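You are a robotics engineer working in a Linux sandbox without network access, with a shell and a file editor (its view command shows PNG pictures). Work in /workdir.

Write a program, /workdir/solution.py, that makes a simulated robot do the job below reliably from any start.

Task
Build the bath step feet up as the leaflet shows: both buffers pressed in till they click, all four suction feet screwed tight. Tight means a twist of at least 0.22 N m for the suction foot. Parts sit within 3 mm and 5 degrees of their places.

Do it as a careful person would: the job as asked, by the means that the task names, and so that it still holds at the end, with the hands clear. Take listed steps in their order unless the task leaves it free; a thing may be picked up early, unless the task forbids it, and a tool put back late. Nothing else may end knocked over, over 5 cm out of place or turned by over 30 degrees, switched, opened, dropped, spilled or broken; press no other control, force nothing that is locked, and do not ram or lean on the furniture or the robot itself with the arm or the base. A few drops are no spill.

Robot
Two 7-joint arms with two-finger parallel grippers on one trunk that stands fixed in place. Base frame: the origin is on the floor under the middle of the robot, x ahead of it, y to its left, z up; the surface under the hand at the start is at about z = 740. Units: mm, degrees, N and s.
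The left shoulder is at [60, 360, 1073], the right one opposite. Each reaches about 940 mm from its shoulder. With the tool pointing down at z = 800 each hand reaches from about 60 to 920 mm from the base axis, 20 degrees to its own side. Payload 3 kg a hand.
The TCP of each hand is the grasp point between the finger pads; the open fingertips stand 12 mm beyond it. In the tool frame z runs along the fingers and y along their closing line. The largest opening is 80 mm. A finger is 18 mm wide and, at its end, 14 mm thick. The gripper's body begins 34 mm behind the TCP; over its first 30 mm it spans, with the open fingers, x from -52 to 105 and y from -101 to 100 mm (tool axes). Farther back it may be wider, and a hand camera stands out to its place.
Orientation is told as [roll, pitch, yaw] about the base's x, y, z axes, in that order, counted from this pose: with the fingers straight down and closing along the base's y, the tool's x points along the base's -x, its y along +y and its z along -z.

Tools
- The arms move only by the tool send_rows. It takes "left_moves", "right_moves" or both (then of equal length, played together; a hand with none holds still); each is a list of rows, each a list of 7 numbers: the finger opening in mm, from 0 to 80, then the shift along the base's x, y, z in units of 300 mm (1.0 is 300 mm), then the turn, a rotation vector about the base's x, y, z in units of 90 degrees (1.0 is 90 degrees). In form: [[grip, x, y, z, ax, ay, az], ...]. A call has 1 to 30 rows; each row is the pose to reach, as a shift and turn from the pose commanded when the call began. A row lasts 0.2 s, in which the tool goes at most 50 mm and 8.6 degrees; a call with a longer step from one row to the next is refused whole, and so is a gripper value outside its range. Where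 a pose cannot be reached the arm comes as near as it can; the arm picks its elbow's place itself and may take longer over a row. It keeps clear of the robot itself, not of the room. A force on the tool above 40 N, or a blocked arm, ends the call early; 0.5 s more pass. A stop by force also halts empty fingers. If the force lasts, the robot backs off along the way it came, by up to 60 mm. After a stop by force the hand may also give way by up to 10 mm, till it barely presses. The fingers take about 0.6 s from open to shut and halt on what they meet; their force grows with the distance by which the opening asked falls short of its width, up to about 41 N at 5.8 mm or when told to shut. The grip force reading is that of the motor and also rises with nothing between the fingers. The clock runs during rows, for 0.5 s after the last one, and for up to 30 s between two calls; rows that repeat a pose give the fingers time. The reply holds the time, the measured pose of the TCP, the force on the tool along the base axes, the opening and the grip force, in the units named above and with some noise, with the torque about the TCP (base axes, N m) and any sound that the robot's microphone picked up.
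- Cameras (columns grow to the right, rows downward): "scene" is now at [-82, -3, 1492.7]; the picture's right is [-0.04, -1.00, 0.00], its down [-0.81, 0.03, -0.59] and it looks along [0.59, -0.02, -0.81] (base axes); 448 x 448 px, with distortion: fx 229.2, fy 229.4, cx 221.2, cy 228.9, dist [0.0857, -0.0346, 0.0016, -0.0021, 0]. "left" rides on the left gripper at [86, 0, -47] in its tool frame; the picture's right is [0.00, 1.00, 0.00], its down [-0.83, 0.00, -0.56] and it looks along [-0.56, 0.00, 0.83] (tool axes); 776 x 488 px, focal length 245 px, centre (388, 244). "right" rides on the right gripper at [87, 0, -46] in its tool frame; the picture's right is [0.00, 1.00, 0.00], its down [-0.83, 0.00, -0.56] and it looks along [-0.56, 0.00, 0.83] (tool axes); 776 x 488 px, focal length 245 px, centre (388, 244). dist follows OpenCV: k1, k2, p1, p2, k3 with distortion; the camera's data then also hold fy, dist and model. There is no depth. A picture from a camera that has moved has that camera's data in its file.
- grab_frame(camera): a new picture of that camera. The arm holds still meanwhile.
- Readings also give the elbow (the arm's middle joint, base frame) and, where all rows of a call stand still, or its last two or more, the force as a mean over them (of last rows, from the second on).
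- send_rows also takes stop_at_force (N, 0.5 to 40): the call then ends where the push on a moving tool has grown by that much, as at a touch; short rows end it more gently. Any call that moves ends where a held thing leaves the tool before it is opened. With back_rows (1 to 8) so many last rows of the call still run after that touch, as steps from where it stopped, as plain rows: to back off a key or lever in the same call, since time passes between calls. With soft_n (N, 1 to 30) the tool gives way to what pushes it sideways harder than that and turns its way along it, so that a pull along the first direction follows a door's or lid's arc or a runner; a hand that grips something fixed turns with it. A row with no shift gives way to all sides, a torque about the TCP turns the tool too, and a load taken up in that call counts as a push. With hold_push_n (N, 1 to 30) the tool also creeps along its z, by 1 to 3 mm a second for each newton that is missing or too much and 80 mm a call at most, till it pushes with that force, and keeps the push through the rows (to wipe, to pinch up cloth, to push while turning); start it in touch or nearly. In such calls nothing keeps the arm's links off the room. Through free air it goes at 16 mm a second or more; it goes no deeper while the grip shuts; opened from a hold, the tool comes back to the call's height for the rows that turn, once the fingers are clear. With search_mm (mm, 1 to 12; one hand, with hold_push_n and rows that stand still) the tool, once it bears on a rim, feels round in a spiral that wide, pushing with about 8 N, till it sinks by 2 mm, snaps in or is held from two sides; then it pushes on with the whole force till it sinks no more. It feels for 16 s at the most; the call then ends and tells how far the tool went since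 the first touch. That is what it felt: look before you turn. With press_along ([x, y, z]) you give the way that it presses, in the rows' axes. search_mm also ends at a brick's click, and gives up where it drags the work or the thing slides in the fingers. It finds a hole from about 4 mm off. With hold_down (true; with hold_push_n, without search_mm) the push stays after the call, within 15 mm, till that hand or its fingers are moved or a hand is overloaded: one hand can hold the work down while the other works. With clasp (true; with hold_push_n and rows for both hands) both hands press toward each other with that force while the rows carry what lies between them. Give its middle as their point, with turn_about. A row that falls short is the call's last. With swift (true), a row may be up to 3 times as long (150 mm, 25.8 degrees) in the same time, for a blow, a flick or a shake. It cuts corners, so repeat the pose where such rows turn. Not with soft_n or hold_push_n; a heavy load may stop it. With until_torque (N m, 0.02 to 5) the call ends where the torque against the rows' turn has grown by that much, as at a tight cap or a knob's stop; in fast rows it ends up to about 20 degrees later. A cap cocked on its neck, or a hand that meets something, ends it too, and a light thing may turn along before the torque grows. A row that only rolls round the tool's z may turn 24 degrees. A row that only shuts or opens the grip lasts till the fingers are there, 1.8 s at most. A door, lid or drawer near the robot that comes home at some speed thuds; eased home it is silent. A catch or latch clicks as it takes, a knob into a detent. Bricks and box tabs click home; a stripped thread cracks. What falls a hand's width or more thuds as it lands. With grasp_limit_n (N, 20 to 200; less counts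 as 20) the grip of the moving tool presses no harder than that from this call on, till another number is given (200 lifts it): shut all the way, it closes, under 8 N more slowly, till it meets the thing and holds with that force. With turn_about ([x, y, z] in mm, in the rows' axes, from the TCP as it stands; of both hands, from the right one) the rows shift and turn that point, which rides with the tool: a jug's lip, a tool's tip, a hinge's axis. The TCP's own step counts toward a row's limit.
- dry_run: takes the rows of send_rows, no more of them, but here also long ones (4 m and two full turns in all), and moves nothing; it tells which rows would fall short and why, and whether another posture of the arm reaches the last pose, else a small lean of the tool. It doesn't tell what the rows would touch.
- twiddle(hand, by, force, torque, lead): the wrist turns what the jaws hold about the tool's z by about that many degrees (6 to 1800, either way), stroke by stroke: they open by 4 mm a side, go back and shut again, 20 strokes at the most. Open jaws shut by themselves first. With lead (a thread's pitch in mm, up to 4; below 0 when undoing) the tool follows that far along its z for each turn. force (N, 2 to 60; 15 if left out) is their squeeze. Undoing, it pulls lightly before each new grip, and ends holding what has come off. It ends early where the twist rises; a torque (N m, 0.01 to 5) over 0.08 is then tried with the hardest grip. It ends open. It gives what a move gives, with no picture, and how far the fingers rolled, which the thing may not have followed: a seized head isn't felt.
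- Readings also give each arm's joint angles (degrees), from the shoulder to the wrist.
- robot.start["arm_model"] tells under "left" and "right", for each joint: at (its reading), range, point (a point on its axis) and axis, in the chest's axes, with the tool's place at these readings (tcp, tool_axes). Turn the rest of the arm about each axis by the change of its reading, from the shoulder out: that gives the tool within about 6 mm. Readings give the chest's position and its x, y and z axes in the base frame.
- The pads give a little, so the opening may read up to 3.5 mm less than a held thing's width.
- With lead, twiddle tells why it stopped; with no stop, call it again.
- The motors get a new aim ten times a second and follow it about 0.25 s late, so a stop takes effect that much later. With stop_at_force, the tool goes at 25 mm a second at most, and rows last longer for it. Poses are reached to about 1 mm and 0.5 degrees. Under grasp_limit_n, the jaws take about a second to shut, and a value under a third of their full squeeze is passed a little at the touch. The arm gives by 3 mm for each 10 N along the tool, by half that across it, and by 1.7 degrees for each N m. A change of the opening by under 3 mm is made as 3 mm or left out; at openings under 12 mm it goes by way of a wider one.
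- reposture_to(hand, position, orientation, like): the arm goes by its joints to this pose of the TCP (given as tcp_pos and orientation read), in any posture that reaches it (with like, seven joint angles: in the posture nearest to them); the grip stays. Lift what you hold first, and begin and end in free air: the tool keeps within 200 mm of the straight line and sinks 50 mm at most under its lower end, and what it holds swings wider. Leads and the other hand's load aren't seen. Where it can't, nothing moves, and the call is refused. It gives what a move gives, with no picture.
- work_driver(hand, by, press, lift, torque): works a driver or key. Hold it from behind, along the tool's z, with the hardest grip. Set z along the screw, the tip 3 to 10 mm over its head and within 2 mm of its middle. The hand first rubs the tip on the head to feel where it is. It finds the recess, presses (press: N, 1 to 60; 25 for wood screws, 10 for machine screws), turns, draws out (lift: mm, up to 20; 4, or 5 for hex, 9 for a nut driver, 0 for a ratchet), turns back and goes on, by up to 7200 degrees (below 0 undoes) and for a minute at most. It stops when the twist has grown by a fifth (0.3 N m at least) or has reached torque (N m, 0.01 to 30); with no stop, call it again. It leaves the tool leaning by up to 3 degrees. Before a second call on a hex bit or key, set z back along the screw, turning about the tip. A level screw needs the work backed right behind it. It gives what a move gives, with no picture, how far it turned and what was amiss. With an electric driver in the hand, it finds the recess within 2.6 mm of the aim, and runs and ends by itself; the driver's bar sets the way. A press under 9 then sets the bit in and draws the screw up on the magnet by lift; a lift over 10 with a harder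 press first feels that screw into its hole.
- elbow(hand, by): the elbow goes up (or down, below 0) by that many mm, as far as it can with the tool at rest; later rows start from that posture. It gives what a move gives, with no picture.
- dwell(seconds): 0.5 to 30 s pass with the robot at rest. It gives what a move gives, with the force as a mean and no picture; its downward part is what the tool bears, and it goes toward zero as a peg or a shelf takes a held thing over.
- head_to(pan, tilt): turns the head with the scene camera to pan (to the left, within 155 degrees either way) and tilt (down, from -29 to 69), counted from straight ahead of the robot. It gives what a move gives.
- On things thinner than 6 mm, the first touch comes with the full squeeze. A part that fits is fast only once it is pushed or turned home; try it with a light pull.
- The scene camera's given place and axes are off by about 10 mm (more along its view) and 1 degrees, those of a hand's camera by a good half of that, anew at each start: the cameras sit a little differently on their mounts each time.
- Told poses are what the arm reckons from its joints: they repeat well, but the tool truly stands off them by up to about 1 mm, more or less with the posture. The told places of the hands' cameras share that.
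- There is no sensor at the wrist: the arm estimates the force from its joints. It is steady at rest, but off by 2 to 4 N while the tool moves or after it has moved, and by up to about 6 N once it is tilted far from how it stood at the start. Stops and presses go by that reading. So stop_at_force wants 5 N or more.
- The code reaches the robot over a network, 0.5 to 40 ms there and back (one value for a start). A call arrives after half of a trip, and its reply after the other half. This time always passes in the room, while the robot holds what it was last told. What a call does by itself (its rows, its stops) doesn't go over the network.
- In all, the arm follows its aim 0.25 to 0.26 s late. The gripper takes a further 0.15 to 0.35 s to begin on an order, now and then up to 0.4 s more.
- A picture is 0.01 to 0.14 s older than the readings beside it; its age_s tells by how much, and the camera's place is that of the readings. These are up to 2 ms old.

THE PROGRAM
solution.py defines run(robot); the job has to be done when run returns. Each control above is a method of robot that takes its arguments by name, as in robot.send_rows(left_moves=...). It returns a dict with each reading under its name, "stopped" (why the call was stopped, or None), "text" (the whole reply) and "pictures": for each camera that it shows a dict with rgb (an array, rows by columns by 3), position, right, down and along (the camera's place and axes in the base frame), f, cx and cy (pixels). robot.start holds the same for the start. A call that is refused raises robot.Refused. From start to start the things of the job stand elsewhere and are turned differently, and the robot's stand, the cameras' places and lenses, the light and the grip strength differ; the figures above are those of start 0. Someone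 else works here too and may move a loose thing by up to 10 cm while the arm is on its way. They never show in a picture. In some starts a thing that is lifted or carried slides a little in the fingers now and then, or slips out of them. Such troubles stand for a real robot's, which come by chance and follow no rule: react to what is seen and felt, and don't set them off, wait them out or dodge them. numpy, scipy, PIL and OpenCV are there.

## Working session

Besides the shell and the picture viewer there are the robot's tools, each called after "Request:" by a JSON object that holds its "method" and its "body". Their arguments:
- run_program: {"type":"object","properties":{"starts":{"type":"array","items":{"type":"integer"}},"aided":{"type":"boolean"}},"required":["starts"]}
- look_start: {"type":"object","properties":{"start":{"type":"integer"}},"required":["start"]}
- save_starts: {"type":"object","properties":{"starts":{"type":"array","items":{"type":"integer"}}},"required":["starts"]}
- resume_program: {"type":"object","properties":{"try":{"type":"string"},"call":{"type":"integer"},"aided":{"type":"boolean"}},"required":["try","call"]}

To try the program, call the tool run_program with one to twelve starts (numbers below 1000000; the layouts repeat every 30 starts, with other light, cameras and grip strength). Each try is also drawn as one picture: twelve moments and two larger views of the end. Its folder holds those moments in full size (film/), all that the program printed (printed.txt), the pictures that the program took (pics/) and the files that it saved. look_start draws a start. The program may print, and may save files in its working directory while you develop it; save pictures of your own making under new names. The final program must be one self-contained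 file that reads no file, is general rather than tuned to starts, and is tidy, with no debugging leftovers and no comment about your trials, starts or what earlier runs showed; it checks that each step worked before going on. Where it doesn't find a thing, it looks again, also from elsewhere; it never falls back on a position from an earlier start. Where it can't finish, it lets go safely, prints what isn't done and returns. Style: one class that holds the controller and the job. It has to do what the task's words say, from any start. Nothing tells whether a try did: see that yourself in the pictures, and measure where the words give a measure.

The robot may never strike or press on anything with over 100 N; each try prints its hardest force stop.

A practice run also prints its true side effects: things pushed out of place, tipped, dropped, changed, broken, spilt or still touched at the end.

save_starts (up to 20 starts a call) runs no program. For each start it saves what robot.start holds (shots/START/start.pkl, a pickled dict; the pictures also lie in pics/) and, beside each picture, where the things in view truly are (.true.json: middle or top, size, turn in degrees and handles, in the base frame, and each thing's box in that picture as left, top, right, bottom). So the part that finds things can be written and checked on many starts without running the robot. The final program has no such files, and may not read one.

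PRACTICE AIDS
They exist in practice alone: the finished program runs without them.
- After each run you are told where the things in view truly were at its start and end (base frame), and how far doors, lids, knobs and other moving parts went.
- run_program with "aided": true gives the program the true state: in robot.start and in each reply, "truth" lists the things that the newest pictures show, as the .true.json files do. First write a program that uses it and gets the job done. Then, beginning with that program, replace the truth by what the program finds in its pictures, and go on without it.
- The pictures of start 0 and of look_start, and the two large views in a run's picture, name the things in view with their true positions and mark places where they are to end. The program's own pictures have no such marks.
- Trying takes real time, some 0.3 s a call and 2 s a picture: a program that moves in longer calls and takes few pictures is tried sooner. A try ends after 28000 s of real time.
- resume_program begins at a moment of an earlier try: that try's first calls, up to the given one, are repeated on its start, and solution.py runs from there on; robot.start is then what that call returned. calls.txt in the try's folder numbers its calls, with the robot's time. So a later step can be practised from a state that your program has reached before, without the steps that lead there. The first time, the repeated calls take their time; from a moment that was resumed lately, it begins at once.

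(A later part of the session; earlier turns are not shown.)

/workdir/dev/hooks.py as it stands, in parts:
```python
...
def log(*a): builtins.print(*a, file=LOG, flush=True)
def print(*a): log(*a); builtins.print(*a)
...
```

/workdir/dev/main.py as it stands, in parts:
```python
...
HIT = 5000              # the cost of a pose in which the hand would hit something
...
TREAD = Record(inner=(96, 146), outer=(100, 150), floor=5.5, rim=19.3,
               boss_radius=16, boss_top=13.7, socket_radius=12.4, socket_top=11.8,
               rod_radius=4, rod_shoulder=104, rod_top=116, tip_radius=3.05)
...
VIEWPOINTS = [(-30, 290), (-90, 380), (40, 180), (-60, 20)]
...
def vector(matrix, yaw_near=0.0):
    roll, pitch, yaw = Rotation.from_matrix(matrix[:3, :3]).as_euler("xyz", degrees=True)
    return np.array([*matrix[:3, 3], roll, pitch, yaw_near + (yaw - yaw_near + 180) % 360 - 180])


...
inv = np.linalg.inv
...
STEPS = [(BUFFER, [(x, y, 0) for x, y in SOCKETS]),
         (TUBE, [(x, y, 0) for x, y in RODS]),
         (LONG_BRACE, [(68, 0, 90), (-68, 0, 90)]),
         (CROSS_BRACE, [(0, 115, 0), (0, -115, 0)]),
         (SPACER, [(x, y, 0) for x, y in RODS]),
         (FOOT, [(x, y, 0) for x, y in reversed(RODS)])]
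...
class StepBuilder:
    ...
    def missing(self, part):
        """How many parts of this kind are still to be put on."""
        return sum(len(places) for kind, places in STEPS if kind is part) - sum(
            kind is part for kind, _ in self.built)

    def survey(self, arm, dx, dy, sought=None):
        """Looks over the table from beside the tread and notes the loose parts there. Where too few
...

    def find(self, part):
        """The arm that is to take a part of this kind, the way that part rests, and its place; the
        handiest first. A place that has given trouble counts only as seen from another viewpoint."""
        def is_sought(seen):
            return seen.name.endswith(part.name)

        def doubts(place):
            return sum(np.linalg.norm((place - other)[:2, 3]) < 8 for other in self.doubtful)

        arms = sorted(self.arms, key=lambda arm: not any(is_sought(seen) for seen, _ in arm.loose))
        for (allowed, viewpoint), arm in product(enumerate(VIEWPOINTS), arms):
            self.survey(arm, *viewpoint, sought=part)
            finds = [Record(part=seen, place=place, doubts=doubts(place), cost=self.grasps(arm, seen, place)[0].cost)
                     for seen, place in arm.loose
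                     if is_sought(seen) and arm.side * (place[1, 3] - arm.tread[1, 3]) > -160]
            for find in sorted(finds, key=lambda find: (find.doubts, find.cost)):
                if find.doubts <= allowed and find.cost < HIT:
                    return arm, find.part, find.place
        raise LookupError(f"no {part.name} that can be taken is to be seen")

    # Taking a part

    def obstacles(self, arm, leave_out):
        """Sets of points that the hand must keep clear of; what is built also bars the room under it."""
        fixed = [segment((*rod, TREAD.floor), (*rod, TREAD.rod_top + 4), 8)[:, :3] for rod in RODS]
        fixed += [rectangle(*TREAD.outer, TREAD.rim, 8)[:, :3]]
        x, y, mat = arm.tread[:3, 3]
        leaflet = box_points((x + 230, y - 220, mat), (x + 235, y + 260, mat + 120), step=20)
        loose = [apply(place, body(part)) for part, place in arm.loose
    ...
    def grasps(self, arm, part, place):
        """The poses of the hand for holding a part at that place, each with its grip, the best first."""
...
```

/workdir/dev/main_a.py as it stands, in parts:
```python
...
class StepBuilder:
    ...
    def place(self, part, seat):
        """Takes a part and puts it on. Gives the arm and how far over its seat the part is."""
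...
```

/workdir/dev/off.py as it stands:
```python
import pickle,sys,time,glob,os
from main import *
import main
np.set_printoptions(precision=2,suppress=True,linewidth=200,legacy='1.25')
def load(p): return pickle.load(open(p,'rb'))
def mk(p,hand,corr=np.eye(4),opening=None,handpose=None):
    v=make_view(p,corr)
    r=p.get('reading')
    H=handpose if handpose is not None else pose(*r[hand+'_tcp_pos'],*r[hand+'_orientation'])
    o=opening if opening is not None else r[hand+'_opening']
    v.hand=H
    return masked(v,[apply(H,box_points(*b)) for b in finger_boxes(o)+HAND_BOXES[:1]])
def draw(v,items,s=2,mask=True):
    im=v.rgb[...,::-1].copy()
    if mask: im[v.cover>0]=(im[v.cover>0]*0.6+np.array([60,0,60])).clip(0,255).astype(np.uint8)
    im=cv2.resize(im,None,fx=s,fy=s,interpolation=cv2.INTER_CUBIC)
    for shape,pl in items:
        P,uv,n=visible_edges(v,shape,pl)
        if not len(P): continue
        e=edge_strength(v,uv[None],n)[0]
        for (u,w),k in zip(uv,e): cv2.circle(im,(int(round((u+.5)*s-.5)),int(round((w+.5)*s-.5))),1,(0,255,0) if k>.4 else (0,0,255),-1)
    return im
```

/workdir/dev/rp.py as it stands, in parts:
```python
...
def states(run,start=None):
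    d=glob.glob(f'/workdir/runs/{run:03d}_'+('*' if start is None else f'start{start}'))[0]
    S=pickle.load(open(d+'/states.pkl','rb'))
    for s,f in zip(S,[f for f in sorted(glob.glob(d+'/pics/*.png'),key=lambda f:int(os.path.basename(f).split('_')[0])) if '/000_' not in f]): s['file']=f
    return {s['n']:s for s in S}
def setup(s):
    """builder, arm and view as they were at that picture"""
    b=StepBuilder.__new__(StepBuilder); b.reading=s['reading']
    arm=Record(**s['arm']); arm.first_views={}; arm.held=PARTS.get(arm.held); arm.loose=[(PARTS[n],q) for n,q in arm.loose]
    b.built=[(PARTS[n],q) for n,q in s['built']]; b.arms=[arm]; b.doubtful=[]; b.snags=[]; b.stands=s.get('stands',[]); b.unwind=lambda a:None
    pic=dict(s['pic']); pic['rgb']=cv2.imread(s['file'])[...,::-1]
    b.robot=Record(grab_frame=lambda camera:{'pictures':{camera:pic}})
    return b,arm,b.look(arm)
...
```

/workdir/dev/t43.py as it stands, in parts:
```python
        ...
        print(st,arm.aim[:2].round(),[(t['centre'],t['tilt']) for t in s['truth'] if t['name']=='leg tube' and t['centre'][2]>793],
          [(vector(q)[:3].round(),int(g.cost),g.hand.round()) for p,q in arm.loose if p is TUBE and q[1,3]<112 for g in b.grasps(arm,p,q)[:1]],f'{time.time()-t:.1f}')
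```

```bash
cd /workdir/dev; python - <<'E'
s=open('main.py').read()
def rep(a,b):
    global s
    assert s.count(a)==1,(s.count(a),a); s=s.replace(a,b)
i=s.index('    def find(self, part):'); j=s.index('    # Taking a part')
s=s[:i]+'''    def find(self, part):
        """The arm that is to take a part of this kind, the way that part rests, and its place. First
        comes what has fallen into the tread, then the handiest; of braces the nearer, so that none is
        carried over another. A place that has given trouble counts only as seen from another viewpoint."""
        def is_sought(seen):
            return seen.name.endswith(part.name)

        def rating(arm, seen, place):
            doubts = sum(np.linalg.norm((place - other)[:2, 3]) < 8 for other in self.doubtful)
            outside = max(np.max(np.abs((inv(arm.tread) @ place)[:2, 3]) - TREAD.outer), 0)
            cost = self.grasps(arm, seen, place)[0].cost
            return Record(part=seen, place=place, doubts=doubts, cost=cost,
                          order=(doubts, outside > 0, cost + 4 * outside * bool(part.span)))

        arms = sorted(self.arms, key=lambda arm: not any(is_sought(seen) for seen, _ in arm.loose))
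        for (allowed, viewpoint), arm in product(enumerate(VIEWPOINTS), arms):
            self.survey(arm, *viewpoint, sought=part)
            finds = [rating(arm, seen, place) for seen, place in arm.loose
                     if is_sought(seen) and arm.side * (place[1, 3] - arm.tread[1, 3]) > -160]
            for find in sorted(finds, key=lambda find: find.order):
                if find.doubts <= allowed and find.cost < HIT:
                    return arm, find.part, find.place
        raise LookupError(f"no {part.name} that can be taken is to be seen")

'''+s[j:]
open('main.py','w').write(s)
E
cat > t44.py <<'E'
from rp import *
for st in (15,19):
  for n,s in states(24,st).items():
    if s['who']=='survey<find' and len(s['built']) in (0,2,6,8,10,14):
        b,arm,v=setup(s); b.travel=lambda *a,**k:None; kind=next(p for p,_ in STEPS if b.missing(p)); t=time.time()
        a,p,q=b.find(kind); print(st,p.name,vector(q).round(),[(int(o[1,3]),int(b.grasps(arm,r,o)[0].cost)) for r,o in arm.loose if r is kind],b.grasps(arm,p,q)[0].hand.round(),f'{time.time()-t:.1f}')
E
python t44.py; awk 'length>120{print FILENAME": "FNR": "length}' main.py; python -m pyflakes main.py 2>&1 | head; sed -n 150,245p main.py
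```

```text
15 buffer [ 670. -314.  753.    0.    0.    0.] [(-314, 18), (-249, 22)] [ 670. -314.  777.    0.    0.   60.] 2.6
15 leg tube [481. 225. 753.   0.   0.   0.] [(224, 13), (159, 37), (159, 13), (224, 13)] [481. 225. 799.   0.   0.  45.] 2.7
15 long brace [596. 286. 761.   0.  -0.   0.] [(286, 225), (352, 167)] [584. 286. 769.   0.  28.   0.] 0.9
15 cross brace [ 653. -377.  760.   -0.   -1.    0.] [(-377, 120), (-442, 64)] [ 645. -377.  769.   -0.   11.    0.] 0.8
15 spacer [631. 224. 753.   0.   0.   0.] [(159, 99), (159, 120), (224, 87), (224, 13)] [631. 224. 773.   0.   0.  45.] 2.7
15 suction foot [ 481. -420.  753.    0.    0.    0.] [(-420, 13), (-249, 73), (-335, 13), (-250, 14)] [ 481. -420.  785.    0.    0.   45.] 3.1
19 buffer [ 670. -315.  754.    0.    0.    0.] [(-314, 18), (-249, 29)] [ 670. -315.  778.    0.    0.   60.] 2.4
19 leg tube [549. 224. 752.   0.   0.   0.] [(159, 40), (224, 13), (224, 13), (159, 13)] [549. 224. 798.   0.   0.  45.] 3.2
19 long brace [595. 286. 761.  -0.  -0.   0.] [(286, 222), (352, 166)] [583. 286. 769.   0.  28.   0.] 0.7
19 cross brace [ 652. -378.  760.    0.   -1.    0.] [(-377, 113), (-443, 66)] [ 644. -378.  769.    0.   11.    0.] 0.8
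19 spacer [630. 225. 752.   0.   0.   0.] [(159, 103), (159, 121), (224, 95), (224, 13)] [630. 225. 772.   0.   0.  45.] 2.3
19 suction foot [ 480. -420.  754.    0.    0.    0.] [(-419, 13), (-250, 72), (-250, 14), (-335, 13)] [ 480. -420.  786.    0.    0.   45.] 2.6
python3.13: No module named pyflakes
        holes = [ring(HOLE, part.height, (end * part.span / 2, 0)) for end in (-1, 1)]
        return np.vstack(holes + [rectangle(*half, part.height, 5), lower[facing]])
    eye = apply(inv(part.posture), eye)
    edges = [ring(*circle) for circle in part.rings]
    edges += [walls(eye, radius, bottom, top) for radius, bottom, top in part.solids if top - bottom > 10]
    edges = unhidden(np.vstack(edges), eye, part.solids)
    return np.c_[apply(part.posture, edges[:, :3]), edges[:, 3:] @ part.posture[:3, :3].T]


def body(part):
    """Points that fill out a part."""
    if part.span:
        half = np.array([part.span / 2 + 15, part.width / 2])
        return box_points((*-half, 0), (*half, part.height), step=8)
    return apply(part.posture, np.vstack([ring(radius, z, count=16)[:, :3] for radius, bottom, top in part.solids
                                          for z in np.linspace(bottom, top, 4)]))


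def clearance(boxes, points):
    """The least distance of the points from the boxes; below zero inside one."""
    lower, upper = np.array(boxes, float).transpose(1, 0, 2)[:, :, None]
    outside = np.maximum(lower - points, points - upper)
    return np.min(np.linalg.norm(np.maximum(outside, 0), axis=2) + np.minimum(outside.max(2), 0))


def crowding(hand, boxes, obstacles):
    """Nought where the boxes, with the hand in that pose, have 20 mm of room all round; more as
    things come nearer, and far more for each thing that they would hit."""
    gaps = np.array([clearance(boxes, apply(inv(hand), points)) for points in obstacles])
    return np.sum(np.maximum(20 - gaps, 0) ** 2 + HIT * (gaps < 2))


# ---------------------------------------------------------------------------------- parts

def grip(hand, width, cost=0, slack=0):
    """A way to take a part: the hand's pose in the part's frame, and the width that the fingers meet."""
    return Record(hand=hand, width=width, cost=cost, slack=slack, opening=width + slack + 18)


def round_part(name, colour, rings, solids, hold, seat, proud=0):
    """Rings (radius, height) are its edges, the topmost last; solids are the cylinders (radius,
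    bottom, top) that fill it. It is gripped at the height hold, and with the hand leaning only where
    it is hemmed in. Seat is the height of its place on the tread, and proud how far over that it stays
    till it is forced home."""
    width = 2 * solids[-1][0]
    grips = [grip(pose(z=hold, pitch=lean, yaw=turn), width, cost)
             for lean, cost in ((0, 0), (35, 2 * DETOUR)) for turn in range(0, 360, 15)]
    return Record(name=name, colour=colour, rings=rings, solids=solids, span=None, rest=0, tilt=0, blind=False,
                  posture=np.eye(4), height=rings[-1][1], width=width, hold=hold, seat=seat, proud=proud,
                  grips=grips)


def brace(name, colour, span, shift, lean, seat):
    """A brace waits on rails. It is taken with the hand leaning, so that the camera sees its near hole,
    and off its middle only where something is in the way."""
    return Record(name=name, colour=colour, span=span, rest=10, tilt=0, blind=False,
                  height=8, width=28, seat=seat, proud=0,
                  grips=[grip(pose(yaw=turn) @ pose(shift - aside, 0, 8, pitch=lean), 28, cost=500 * bool(aside))
                         for turn in (0, 180) for aside in (0, span / 8)])


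def toppled(part, tilt, hold, width, turns, others, blind=False):
    """A round part that has tipped over by that angle, its top toward -x. To be set up, it is taken
    leaning back, that far up its axis, where it has that width, from one of the turns. Others are
    grips (hold, width, turn) from straight above, good only for carrying it to where there is room.
    A blind one has no edges to be measured by."""
    tipped = pose(pitch=-tilt) @ pose(z=-part.height / 2)
    posture = pose(z=-apply(tipped, body(part))[:, 2].min()) @ tipped

    def on_axis(height):
        x, _, z = apply(posture, (0, 0, height))
        return pose(x, 0, max(z, 18))

    grips = [grip(pose(yaw=turn) @ on_axis(hold) @ pose(pitch=BACK), width, DETOUR) for turn in turns]
    grips += [grip(on_axis(height) @ pose(yaw=turn + half), across, 3 * DETOUR + 30 * rank, 8 * bool(turn % 90))
              for rank, (height, across, turn) in enumerate(others) for half in (0, 180)]
    return Record(**{**vars(part), "name": f"toppled {part.name}", "tilt": tilt, "posture": posture, "blind": blind,
                     "rings": [circle for circle in part.rings if circle[0] > HOLE], "grips": grips})


def askew(part):
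    """A round part in no known posture, as when it leans on something. It is just carried into the open."""
    size = max(part.width, part.height)
    grips = [grip(pose(z=20, yaw=turn), (size + 24) / 2, 3.5 * DETOUR, (size - 20) / 2) for turn in range(0, 360, 30)]
    return Record(**{**vars(part), "name": f"askew {part.name}", "tilt": 45, "blind": True, "grips": grips,
                     "solids": [(size / 2, 0, 40)]})


HOLE = 4.6
BUFFER = round_part("buffer", "black", [(12.2, 2.3), (15.85, 10.5), (15.75, 22.7)],
                    [(12, 2.3, 10), (15.8, 10.5, 22.6)], hold=24, seat=2.5, proud=1)
TUBE = round_part("leg tube", "pale", [(14, 1), (13.25, 50), (HOLE, 50)], [(14, 1, 49)],
                  hold=46, seat=14, proud=104)
LONG_BRACE = brace("long brace", "pale", span=230, shift=-12, lean=28, seat=64)
CROSS_BRACE = brace("cross brace", "blue", span=136, shift=-8, lean=12, seat=72)
SPACER = round_part("spacer", "yellow", [(14, 0.8), (14, 23.25), (HOLE, 24)], [(14, 0.8, 23.2)],
```

```bash
cd /workdir; python - <<'E'
import re,glob,collections
for run in ('022','024','025'):
    c=collections.Counter(); n=0
    for f in sorted(glob.glob(f'runs/{run}_*/log.txt')):
        for l in open(f):
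            if l.startswith('* survey'):
                n+=1
                for name,x,y in re.findall(r'([a-z][a-z ]*\d?) ?\((-?\d+),(-?\d+)\)',l[9:]):
                    if abs(int(x)-560)<103 and abs(int(y)+45)<153: c[(f[14:16],name.strip(),int(x)//15*15,int(y)//15*15)]+=1
    print(run,n,dict(c))
E
```

```text
022 326 {('39', 'toppled buffer0', 480, 45): 5, ('39', 'toppled buffer0', 495, 60): 2, ('39', 'toppled buffer0', 645, -195): 2, ('39', 'toppled buffer0', 630, -180): 1, ('43', 'long', 510, 30): 1, ('43', 'toppled buffer0', 480, -165): 6, ('43', 'toppled buffer0', 630, -180): 4, ('43', 'toppled buffer0', 480, -150): 2, ('43', 'toppled buffer0', 645, -195): 1, ('43', 'toppled buffer0', 630, -195): 1, ('43', 'toppled buffer0', 495, -210): 1, ('43', 'toppled buffer0', 645, -210): 1, ('43', 'toppled buffer0', 585, 90): 1, ('45', 'toppled buffer0', 480, -150): 6, ('45', 'toppled buffer0', 645, -195): 5, ('45', 'toppled buffer0', 480, 60): 1, ('45', 'toppled buffer0', 495, -195): 1, ('45', 'toppled buffer0', 645, -210): 1, ('45', 'toppled buffer0', 495, -180): 1, ('45', 'toppled buffer0', 630, -180): 1}
024 122 {('16', 'long', 510, 30): 1}
025 191 {('71', 'leg', 480, 15): 4, ('74', 'toppled leg tube0', 555, 45): 2, ('74', 'toppled leg tube0', 540, 75): 1, ('75', 'toppled leg tube0', 465, 60): 3, ('76', 'toppled leg tube0', 525, 15): 3, ('78', 'aske', 630, -180): 1, ('78', 'toppled buffer0', 645, -195): 1, ('78', 'aske', 645, -180): 2, ('78', 'toppled buffer0', 630, -195): 1, ('78', 'aske', 645, -195): 1, ('78', 'aske', 630, -195): 1, ('78', 'leg', 570, 15): 3}
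```

```bash
cd /workdir && cp dev/main.py solution.py && wc -l solution.py && python -c "import ast;ast.parse(open('solution.py').read())" && sed -n 1,420p solution.py
```

```text
1177 solution.py
"""Builds the bath step feet up: buffers, leg tubes, long braces, cross braces, spacers, feet.

Lengths are in mm, angles in degrees and forces in N. A pose is a 4 x 4 matrix or, for the arms,
the vector (x, y, z, roll, pitch, yaw). The hand frame has its origin at the TCP, y along the
closing line and z up the fingers. A part's frame has its origin in the middle of its underside,
and a brace runs along its x. The tread's frame lies on the mat, with y along the tread.
"""
from itertools import combinations, product
from types import SimpleNamespace as Record

import cv2
import numpy as np
from scipy.optimize import least_squares
from scipy.spatial.transform import Rotation

SIDE = {"left": 1, "right": -1}
YAW_RANGE = {"left": (-150, 100), "right": (-100, 150)}
TABLE = 740             # about the height of the table
MAT = 12                # the thickness of the mat that the work lies on
TRAVEL = 190            # height of the TCP over the mat while it goes from place to place
FINGERTIP = (9, 12)     # half a finger's width, and how far it stands beyond the TCP
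STIFFNESS = 2.5         # N for each mm that the arm is told to go past a contact
TOUCH = 8               # the force at which a careful move ends
FIRM = 36               # the hardest push
BACK, FORWARD = -25, 50  # the hand's lean as it takes a toppled part, and as it sets it up
DETOUR = 1000           # the least cost of a grip after which the part has to be put down and taken anew
HIT = 5000              # the cost of a pose in which the hand would hit something
TIGHT = 0.6             # N m; well over the twist asked for and well under what a thread bears

# The hand and its camera as boxes (lower corner, upper corner), without the fingers.
HAND_BOXES = [((-22, -104, 34), (22, 104, 70)), ((-32, -104, 70), (32, 104, 100)),
              ((30, -18, 50), (52, 18, 100)), ((-106, -18, 40), (0, 18, 80)),
              ((-50, -50, 98), (50, 50, 220)), ((0, 0, 103), (70, 75, 220))]

TREAD = Record(inner=(96, 146), outer=(100, 150), floor=5.5, rim=19.3,
               boss_radius=16, boss_top=13.7, socket_radius=12.4, socket_top=11.8,
               rod_radius=4, rod_shoulder=104, rod_top=116, tip_radius=3.05)
RODS = [(-68, -115), (68, -115), (-68, 115), (68, 115)]
SOCKETS = [(0, -45), (0, 45)]
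THREAD = Record(pitch=1.25, turns=3)

# From where the table is looked over: ahead of the tread's middle, and out to the arm's side.
VIEWPOINTS = [(-30, 290), (-90, 380), (40, 180), (-60, 20)]
WORKPLACE = (200, 520)  # how far from the tread's middle a fallen part is sought


# ------------------------------------------------------------------------------- geometry

def pose(x=0.0, y=0.0, z=0.0, roll=0.0, pitch=0.0, yaw=0.0):
    matrix = np.eye(4)
    matrix[:3, :3] = Rotation.from_euler("xyz", [roll, pitch, yaw], degrees=True).as_matrix()
    matrix[:3, 3] = x, y, z
    return matrix


def vector(matrix, yaw_near=0.0):
    roll, pitch, yaw = Rotation.from_matrix(matrix[:3, :3]).as_euler("xyz", degrees=True)
    return np.array([*matrix[:3, 3], roll, pitch, yaw_near + (yaw - yaw_near + 180) % 360 - 180])


def raised(place, height):
    return place + [0, 0, height, 0, 0, 0]


def apply(matrix, points):
    return np.asarray(points, float) @ matrix[:3, :3].T + matrix[:3, 3]


inv = np.linalg.inv


def tip_depth(lean):
    """How far the fingertips' lowest corner lies under the TCP."""
    return FINGERTIP[0] * abs(np.sin(np.radians(lean))) + FINGERTIP[1] * np.cos(np.radians(lean))


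def finger_boxes(opening):
    inner = opening / 2
    boxes = [((-9, inner, -12), (9, inner + 14, 12)), ((-10, inner + 4, 12), (10, inner + 26, 24)),
             ((-12, inner + 8, 24), (12, inner + 40, 36))]
    return boxes + [((lo[0], -hi[1], lo[2]), (hi[0], -lo[1], hi[2])) for lo, hi in boxes]


def box_points(lower, upper, step=15):
    axes = [np.linspace(a, b, int((b - a) / step) + 2) for a, b in zip(lower, upper)]
    return np.array(list(product(*axes)))


# Edges are arrays with a row (point, direction) for each of their samples.

def ring(radius, z, centre=(0, 0), count=32):
    angle = np.linspace(0, 2 * np.pi, count, endpoint=False)
    cos, sin, zero = np.cos(angle), np.sin(angle), np.zeros(count)
    return np.c_[centre[0] + radius * cos, centre[1] + radius * sin, zero + z, -sin, cos, zero]


def segment(start, end, step):
    start, run = np.array(start, float), np.subtract(end, start)
    length = np.linalg.norm(run)
    count = max(int(length / step), 1)
    along = (np.arange(count)[:, None] + 0.5) / count
    return np.c_[start + along * run, np.tile(run / length, (count, 1))]


def rectangle(half_x, half_y, z, step):
    corners = [(sx * half_x, sy * half_y, z) for sx, sy in ((1, 1), (-1, 1), (-1, -1), (1, -1))]
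    return np.vstack([segment(corners[k - 1], corners[k], step) for k in range(4)])


def walls(eye, radius, bottom, top, centre=(0, 0), step=3):
    """The two lines that bound an upright cylinder as the eye sees it."""
    dx, dy = eye[:2] - centre
    spread = np.arccos(min(radius / np.hypot(dx, dy), 1))
    feet = [centre + radius * np.array([np.cos(angle), np.sin(angle)])
            for angle in np.arctan2(dy, dx) + np.array([spread, -spread])]
    return np.vstack([segment((*foot, bottom), (*foot, top), step) for foot in feet])


def unhidden(edges, eye, solids):
    """The edges that none of the upright cylinders about the origin hides from the eye."""
    points, sight = edges[:, :3], eye - edges[:, :3]
    nearest = -np.sum(points[:, :2] * sight[:, :2], 1) / np.sum(sight[:, :2] ** 2, 1)
    seen = np.ones(len(edges), bool)
    for radius, bottom, top in solids:
        enter, leave = np.sort(np.clip((np.c_[[bottom, top]] - points[:, 2]) / sight[:, 2], 0, 1), 0)
        closest = points[:, :2] + np.clip(nearest, enter, leave)[:, None] * sight[:, :2]
        seen &= (leave - enter < 1e-6) | (np.linalg.norm(closest, axis=1) > radius - 0.3)
    return edges[seen]


def tread_edges(eye):
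    floor = rectangle(*TREAD.inner, TREAD.floor, 6)
    at_rim = floor[:, :3] + (eye - floor[:, :3]) * (TREAD.rim - TREAD.floor) / (eye[2] - TREAD.floor)
    edges = [floor[np.all(np.abs(at_rim[:, :2]) < np.array(TREAD.inner) + 0.01, axis=1)],
             rectangle(*TREAD.inner, TREAD.rim, 4), rectangle(*TREAD.outer, TREAD.rim, 6)]
    edges += [ring(TREAD.socket_radius, TREAD.socket_top, socket) for socket in SOCKETS]
    for rod in RODS:
        edges += [ring(TREAD.boss_radius, TREAD.boss_top, rod),
                  ring(TREAD.tip_radius, TREAD.rod_top, rod, count=12),
                  walls(eye, TREAD.rod_radius, TREAD.boss_top, TREAD.rod_top - 1, rod, 4)]
    return np.vstack(edges)


def part_edges(part, eye):
    if part.span:
        half = np.array([part.span / 2 + 15, part.width / 2])
        lower = rectangle(*half, 0, 5)
        outward = np.c_[lower[:, 4], -lower[:, 3]]
        facing = np.sum(outward * (eye[:2] - lower[:, :2]), 1) > 0
        holes = [ring(HOLE, part.height, (end * part.span / 2, 0)) for end in (-1, 1)]
        return np.vstack(holes + [rectangle(*half, part.height, 5), lower[facing]])
    eye = apply(inv(part.posture), eye)
    edges = [ring(*circle) for circle in part.rings]
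    edges += [walls(eye, radius, bottom, top) for radius, bottom, top in part.solids if top - bottom > 10]
    edges = unhidden(np.vstack(edges), eye, part.solids)
    return np.c_[apply(part.posture, edges[:, :3]), edges[:, 3:] @ part.posture[:3, :3].T]


def body(part):
    """Points that fill out a part."""
    if part.span:
        half = np.array([part.span / 2 + 15, part.width / 2])
        return box_points((*-half, 0), (*half, part.height), step=8)
    return apply(part.posture, np.vstack([ring(radius, z, count=16)[:, :3] for radius, bottom, top in part.solids
                                          for z in np.linspace(bottom, top, 4)]))


def clearance(boxes, points):
    """The least distance of the points from the boxes; below zero inside one."""
    lower, upper = np.array(boxes, float).transpose(1, 0, 2)[:, :, None]
    outside = np.maximum(lower - points, points - upper)
    return np.min(np.linalg.norm(np.maximum(outside, 0), axis=2) + np.minimum(outside.max(2), 0))


def crowding(hand, boxes, obstacles):
    """Nought where the boxes, with the hand in that pose, have 20 mm of room all round; more as
    things come nearer, and far more for each thing that they would hit."""
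    gaps = np.array([clearance(boxes, apply(inv(hand), points)) for points in obstacles])
    return np.sum(np.maximum(20 - gaps, 0) ** 2 + HIT * (gaps < 2))


# ---------------------------------------------------------------------------------- parts

def grip(hand, width, cost=0, slack=0):
    """A way to take a part: the hand's pose in the part's frame, and the width that the fingers meet."""
    return Record(hand=hand, width=width, cost=cost, slack=slack, opening=width + slack + 18)


def round_part(name, colour, rings, solids, hold, seat, proud=0):
    """Rings (radius, height) are its edges, the topmost last; solids are the cylinders (radius,
    bottom, top) that fill it. It is gripped at the height hold, and with the hand leaning only where
    it is hemmed in. Seat is the height of its place on the tread, and proud how far over that it stays
    till it is forced home."""
    width = 2 * solids[-1][0]
    grips = [grip(pose(z=hold, pitch=lean, yaw=turn), width, cost)
             for lean, cost in ((0, 0), (35, 2 * DETOUR)) for turn in range(0, 360, 15)]
    return Record(name=name, colour=colour, rings=rings, solids=solids, span=None, rest=0, tilt=0, blind=False,
                  posture=np.eye(4), height=rings[-1][1], width=width, hold=hold, seat=seat, proud=proud,
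                  grips=grips)


def brace(name, colour, span, shift, lean, seat):
    """A brace waits on rails. It is taken with the hand leaning, so that the camera sees its near hole,
    and off its middle only where something is in the way."""
    return Record(name=name, colour=colour, span=span, rest=10, tilt=0, blind=False,
                  height=8, width=28, seat=seat, proud=0,
                  grips=[grip(pose(yaw=turn) @ pose(shift - aside, 0, 8, pitch=lean), 28, cost=500 * bool(aside))
                         for turn in (0, 180) for aside in (0, span / 8)])


def toppled(part, tilt, hold, width, turns, others, blind=False):
    """A round part that has tipped over by that angle, its top toward -x. To be set up, it is taken
    leaning back, that far up its axis, where it has that width, from one of the turns. Others are
    grips (hold, width, turn) from straight above, good only for carrying it to where there is room.
    A blind one has no edges to be measured by."""
    tipped = pose(pitch=-tilt) @ pose(z=-part.height / 2)
    posture = pose(z=-apply(tipped, body(part))[:, 2].min()) @ tipped

    def on_axis(height):
        x, _, z = apply(posture, (0, 0, height))
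        return pose(x, 0, max(z, 18))

    grips = [grip(pose(yaw=turn) @ on_axis(hold) @ pose(pitch=BACK), width, DETOUR) for turn in turns]
    grips += [grip(on_axis(height) @ pose(yaw=turn + half), across, 3 * DETOUR + 30 * rank, 8 * bool(turn % 90))
              for rank, (height, across, turn) in enumerate(others) for half in (0, 180)]
    return Record(**{**vars(part), "name": f"toppled {part.name}", "tilt": tilt, "posture": posture, "blind": blind,
                     "rings": [circle for circle in part.rings if circle[0] > HOLE], "grips": grips})


def askew(part):
    """A round part in no known posture, as when it leans on something. It is just carried into the open."""
    size = max(part.width, part.height)
    grips = [grip(pose(z=20, yaw=turn), (size + 24) / 2, 3.5 * DETOUR, (size - 20) / 2) for turn in range(0, 360, 30)]
    return Record(**{**vars(part), "name": f"askew {part.name}", "tilt": 45, "blind": True, "grips": grips,
                     "solids": [(size / 2, 0, 40)]})


HOLE = 4.6
BUFFER = round_part("buffer", "black", [(12.2, 2.3), (15.85, 10.5), (15.75, 22.7)],
                    [(12, 2.3, 10), (15.8, 10.5, 22.6)], hold=24, seat=2.5, proud=1)
TUBE = round_part("leg tube", "pale", [(14, 1), (13.25, 50), (HOLE, 50)], [(14, 1, 49)],
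                  hold=46, seat=14, proud=104)
LONG_BRACE = brace("long brace", "pale", span=230, shift=-12, lean=28, seat=64)
CROSS_BRACE = brace("cross brace", "blue", span=136, shift=-8, lean=12, seat=72)
SPACER = round_part("spacer", "yellow", [(14, 0.8), (14, 23.25), (HOLE, 24)], [(14, 0.8, 23.2)],
                    hold=20, seat=80)
FOOT = round_part("suction foot", "teal", [(15.7, 0.8), (14.65, 15.6), (24.95, 33.4), (23.1, 33.9)],
                  [(15.7, 0.8, 14.5), (13, 16, 23), (17, 24, 27), (21, 28, 31), (24.9, 33, 33.3)],
                  hold=32, seat=104, proud=3.75)

# The other ways in which a part can come to rest.
TOPPLED = {BUFFER.name: [toppled(BUFFER, 90, 17, 31.6, [0], [(17, 31.6, 0), (12, 20.4, 90)])],
           TUBE.name: [toppled(TUBE, 90, 42, 28, [0, 180],
                               [*product((25, 14, 36), [28], (0, -25, 25)), (25, 50, 90)], blind=True)],
           SPACER.name: [toppled(SPACER, 90, 18, 28, [0, 180], [(12, 28, 0), (12, 24, 90)])],
           FOOT.name: [toppled(FOOT, 74.3, 32, 49.8, [0], [(32, 49.8, 0), (8, 31, 0)]),
                       toppled(FOOT, 180, 8, 31, range(0, 360, 30), [(8, 31, 0), (8, 31, 90)])]}

# The leaflet's steps: each part with its places (x, y, yaw) on the tread.
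STEPS = [(BUFFER, [(x, y, 0) for x, y in SOCKETS]),
         (TUBE, [(x, y, 0) for x, y in RODS]),
         (LONG_BRACE, [(68, 0, 90), (-68, 0, 90)]),
         (CROSS_BRACE, [(0, 115, 0), (0, -115, 0)]),
         (SPACER, [(x, y, 0) for x, y in RODS]),
         (FOOT, [(x, y, 0) for x, y in reversed(RODS)])]


# --------------------------------------------------------------------------------- vision

def camera_pose(picture):
    matrix = np.eye(4)
    axes = np.array([picture["right"], picture["down"], picture["along"]], float).T
    matrix[:3, :3] = Rotation.from_matrix(axes).as_matrix()
    matrix[:3, 3] = picture["position"]
    return matrix


def make_view(picture, correction):
    """A picture with its camera and two maps: its edges, and up to what height it is covered."""
    rgb = np.ascontiguousarray(picture["rgb"])
    smooth = cv2.GaussianBlur(rgb.astype(np.float32), (0, 0), 0.7)
    dx, dy = cv2.Sobel(smooth, -1, 1, 0) / 8, cv2.Sobel(smooth, -1, 0, 1) / 8
    tensor = np.dstack([(dx * dx).sum(2), (dx * dy).sum(2), (dy * dy).sum(2)])
    strongest = cv2.dilate(tensor[..., 0] + tensor[..., 2], np.ones((5, 5), np.uint8))
    cover = np.full(rgb.shape[:2], np.inf, np.float32)
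    cover[5:-5, 5:-5] = 0
    told = camera_pose(picture)
    return Record(rgb=rgb, smooth=smooth, tensor=tensor / (strongest + 25)[..., None], cover=cover,
                  told=told, camera=told @ correction, focal=picture["f"],
                  centre=np.array([picture["cx"], picture["cy"]]))


def pixels(view, seen):
    """Where points in the camera's frame fall in the picture."""
    return view.centre + view.focal * seen[..., :2] / np.maximum(seen[..., 2:], 1)


def sample(image, where, method=cv2.INTER_LINEAR):
    if not where.size:
        return np.zeros(where.shape[:2] + image.shape[2:], image.dtype)
    where = np.clip(where, -1e4, 1e4).astype(np.float32)
    return cv2.remap(image, where[..., 0], where[..., 1], method, borderMode=cv2.BORDER_REPLICATE)


def masked(view, bodies):
    """The view without what lies under the given bodies (each a set of points)."""
    cover = np.zeros_like(view.cover)
    for points in sorted(bodies, key=lambda points: points[:, 2].max()):
        seen = apply(inv(view.camera), points)
        outline = pixels(view, seen[seen[:, 2] > 8]).round().astype(np.int32)
        if len(outline) > 2:
            hull, top = cv2.convexHull(outline), points[:, 2].max() + 2
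            cv2.fillConvexPoly(cover, hull, top)
            cv2.polylines(cover, [hull], True, top, thickness=5)
    return Record(**{**vars(view), "cover": np.maximum(cover, view.cover)})


def visible_edges(view, shape, place):
    """The edge points of a shape that the view shows, with their pixels and normals there."""
    relative = inv(view.camera) @ place
    edges = shape(inv(relative)[:3, 3])
    seen = apply(relative, edges[:, :3])
    where = pixels(view, seen)
    along = pixels(view, apply(relative, edges[:, :3] + 0.1 * edges[:, 3:])) - where
    normals = along[:, ::-1] * [1, -1] / (np.linalg.norm(along, axis=1, keepdims=True) + 1e-9)
    covered_to = sample(view.cover, where[None], cv2.INTER_NEAREST)[0]
    shown = (seen[:, 2] > 20) & (apply(place, edges[:, :3])[:, 2] > covered_to)
    return edges[shown, :3], where[shown], normals[shown]


def edge_strength(view, where, normals):
    """From 0 to 1: how well the picture has an edge with that normal at each pixel."""
    nx, ny = normals.T
    return np.sum(sample(view.tensor, where) * np.c_[nx * nx, 2 * nx * ny, ny * ny], -1)


def match_edges(view, shape, place, reach):
    """For each visible edge point, the picture's edge within reach across it, with a weight."""
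    points, where, normals = visible_edges(view, shape, place)
    if not len(points):
        return Record(points=points, targets=where, normals=normals, weights=np.zeros(0))
    steps = np.arange(-reach - 1, reach + 1.01, 0.25)
    profile = sample(view.smooth, where[:, None] + steps[:, None] * normals[:, None], cv2.INTER_CUBIC)
    slope, steps = np.linalg.norm(profile[:, 4:] - profile[:, :-4], axis=2), steps[2:-2]
    before, middle, after = slope[:, :-4], slope[:, 2:-2], slope[:, 4:]
    peaks = (middle >= before) & (middle >= after)
    merit = peaks * middle * np.exp(-(steps[2:-2] / reach) ** 2)
    best = np.arange(len(points)), np.argmax(merit, 1)
    bend = np.minimum(before[best] - 2 * middle[best] + after[best], -1e-6)
    offsets = steps[2:-2][best[1]] + 0.25 * (before[best] - after[best]) / bend
    weights = peaks[best] * np.clip((middle[best] - 3) / 20, 0, 1)
    return Record(points=points, targets=where + np.clip(offsets, -reach, reach)[:, None] * normals,
                  normals=normals, weights=weights)


def misfit(view, matches, relative):
    gaps = pixels(view, apply(relative, matches.points)) - matches.targets
    return matches.weights * np.sum(matches.normals * gaps, 1)


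def scan(view, shape, place, spans, steps=9):
    """Tries a grid of shifts and turns of a shape and gives the place that suits the edges best."""
    points, _, normals = visible_edges(view, shape, place)
    if len(points) < 8:
        return place
    moves = np.array(list(product(*[np.linspace(-s, s, steps) if s else [0] for s in spans])))
    turns = Rotation.from_euler("xyz", moves[:, 3:], degrees=True).as_matrix()
    moved = points @ turns.transpose(0, 2, 1) + moves[:, None, :3]
    where = pixels(view, apply(inv(view.camera) @ place, moved))
    return place @ pose(*moves[np.argmax(edge_strength(view, where, normals).mean(1))])


def fit(view, shape, place, spreads, guess=None):
    """Fits a shape to the picture's edges, from a guess on. Spreads tell how far it is likely to
    lie from the place, by axis. Gives the new place and the share of its edges that are there."""
    spreads = np.array(spreads, float)
    axes = np.eye(6)[spreads > 0]
    prior = np.diag(1 / (axes @ spreads) ** 2)
    values = np.zeros(len(axes)) if guess is None else axes @ vector(inv(place) @ guess)
    relative = inv(view.camera) @ place
    for reach in (4, 2.5, 1.5, 1.5):
        matches = match_edges(view, shape, place @ pose(*values @ axes), reach)
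        gaps, *nudged = [misfit(view, matches, relative @ pose(*values @ axes + nudge))
                         for nudge in (0, *0.01 * axes)]
        slopes = (np.array(nudged) - gaps) / 0.01
        step = np.zeros(len(axes))
        for _ in range(5):
            trusted = slopes / ((reach / 3) ** 2 + (gaps + step @ slopes) ** 2)
            step = -np.linalg.solve(trusted @ slopes.T + prior, trusted @ gaps + prior @ values)
        values = values + step
    place = place @ pose(*values @ axes)
    points, where, normals = visible_edges(view, shape, place)
    return place, edge_strength(view, where[None], normals).mean() if len(points) >= 20 else 0.0


def shape_of(part):
    return lambda eye: part_edges(part, eye)


def plan_view(view, z, reach=420):
    """The picture laid onto the level z, 1 mm a pixel: its colours, its mask and each pixel's place."""
    eye = view.camera[:3, 3]
    x, y = np.meshgrid(*[np.arange(-reach, reach) + round(c) for c in eye[:2]], indexing="ij")
    places = np.dstack([x, y, np.full(x.shape, z)])
    seen = apply(inv(view.camera), places)
    where = pixels(view, seen)
    free = (sample(view.cover, where, cv2.INTER_NEAREST) == 0) & (seen[..., 2] > 20)
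    return sample(view.rgb, where), free, places


def has_colour(rgb, colour, free):
    """Which of the free pixels have a part's colour."""
    hue, saturation, value = cv2.split(cv2.cvtColor(rgb, cv2.COLOR_RGB2HSV))
    dark = value < 0.5 * np.percentile(value[free], 65)
    if colour == "black":
        return free & dark & (saturation * (value / 255) < 18)
    if colour == "pale":
        return free & ~dark & (saturation < 75)
    low, high, least = {"yellow": (14, 34, 150), "teal": (72, 99, 85), "blue": (100, 122, 85)}[colour]
    return free & (hue >= low) & (hue <= high) & (saturation > least)
```

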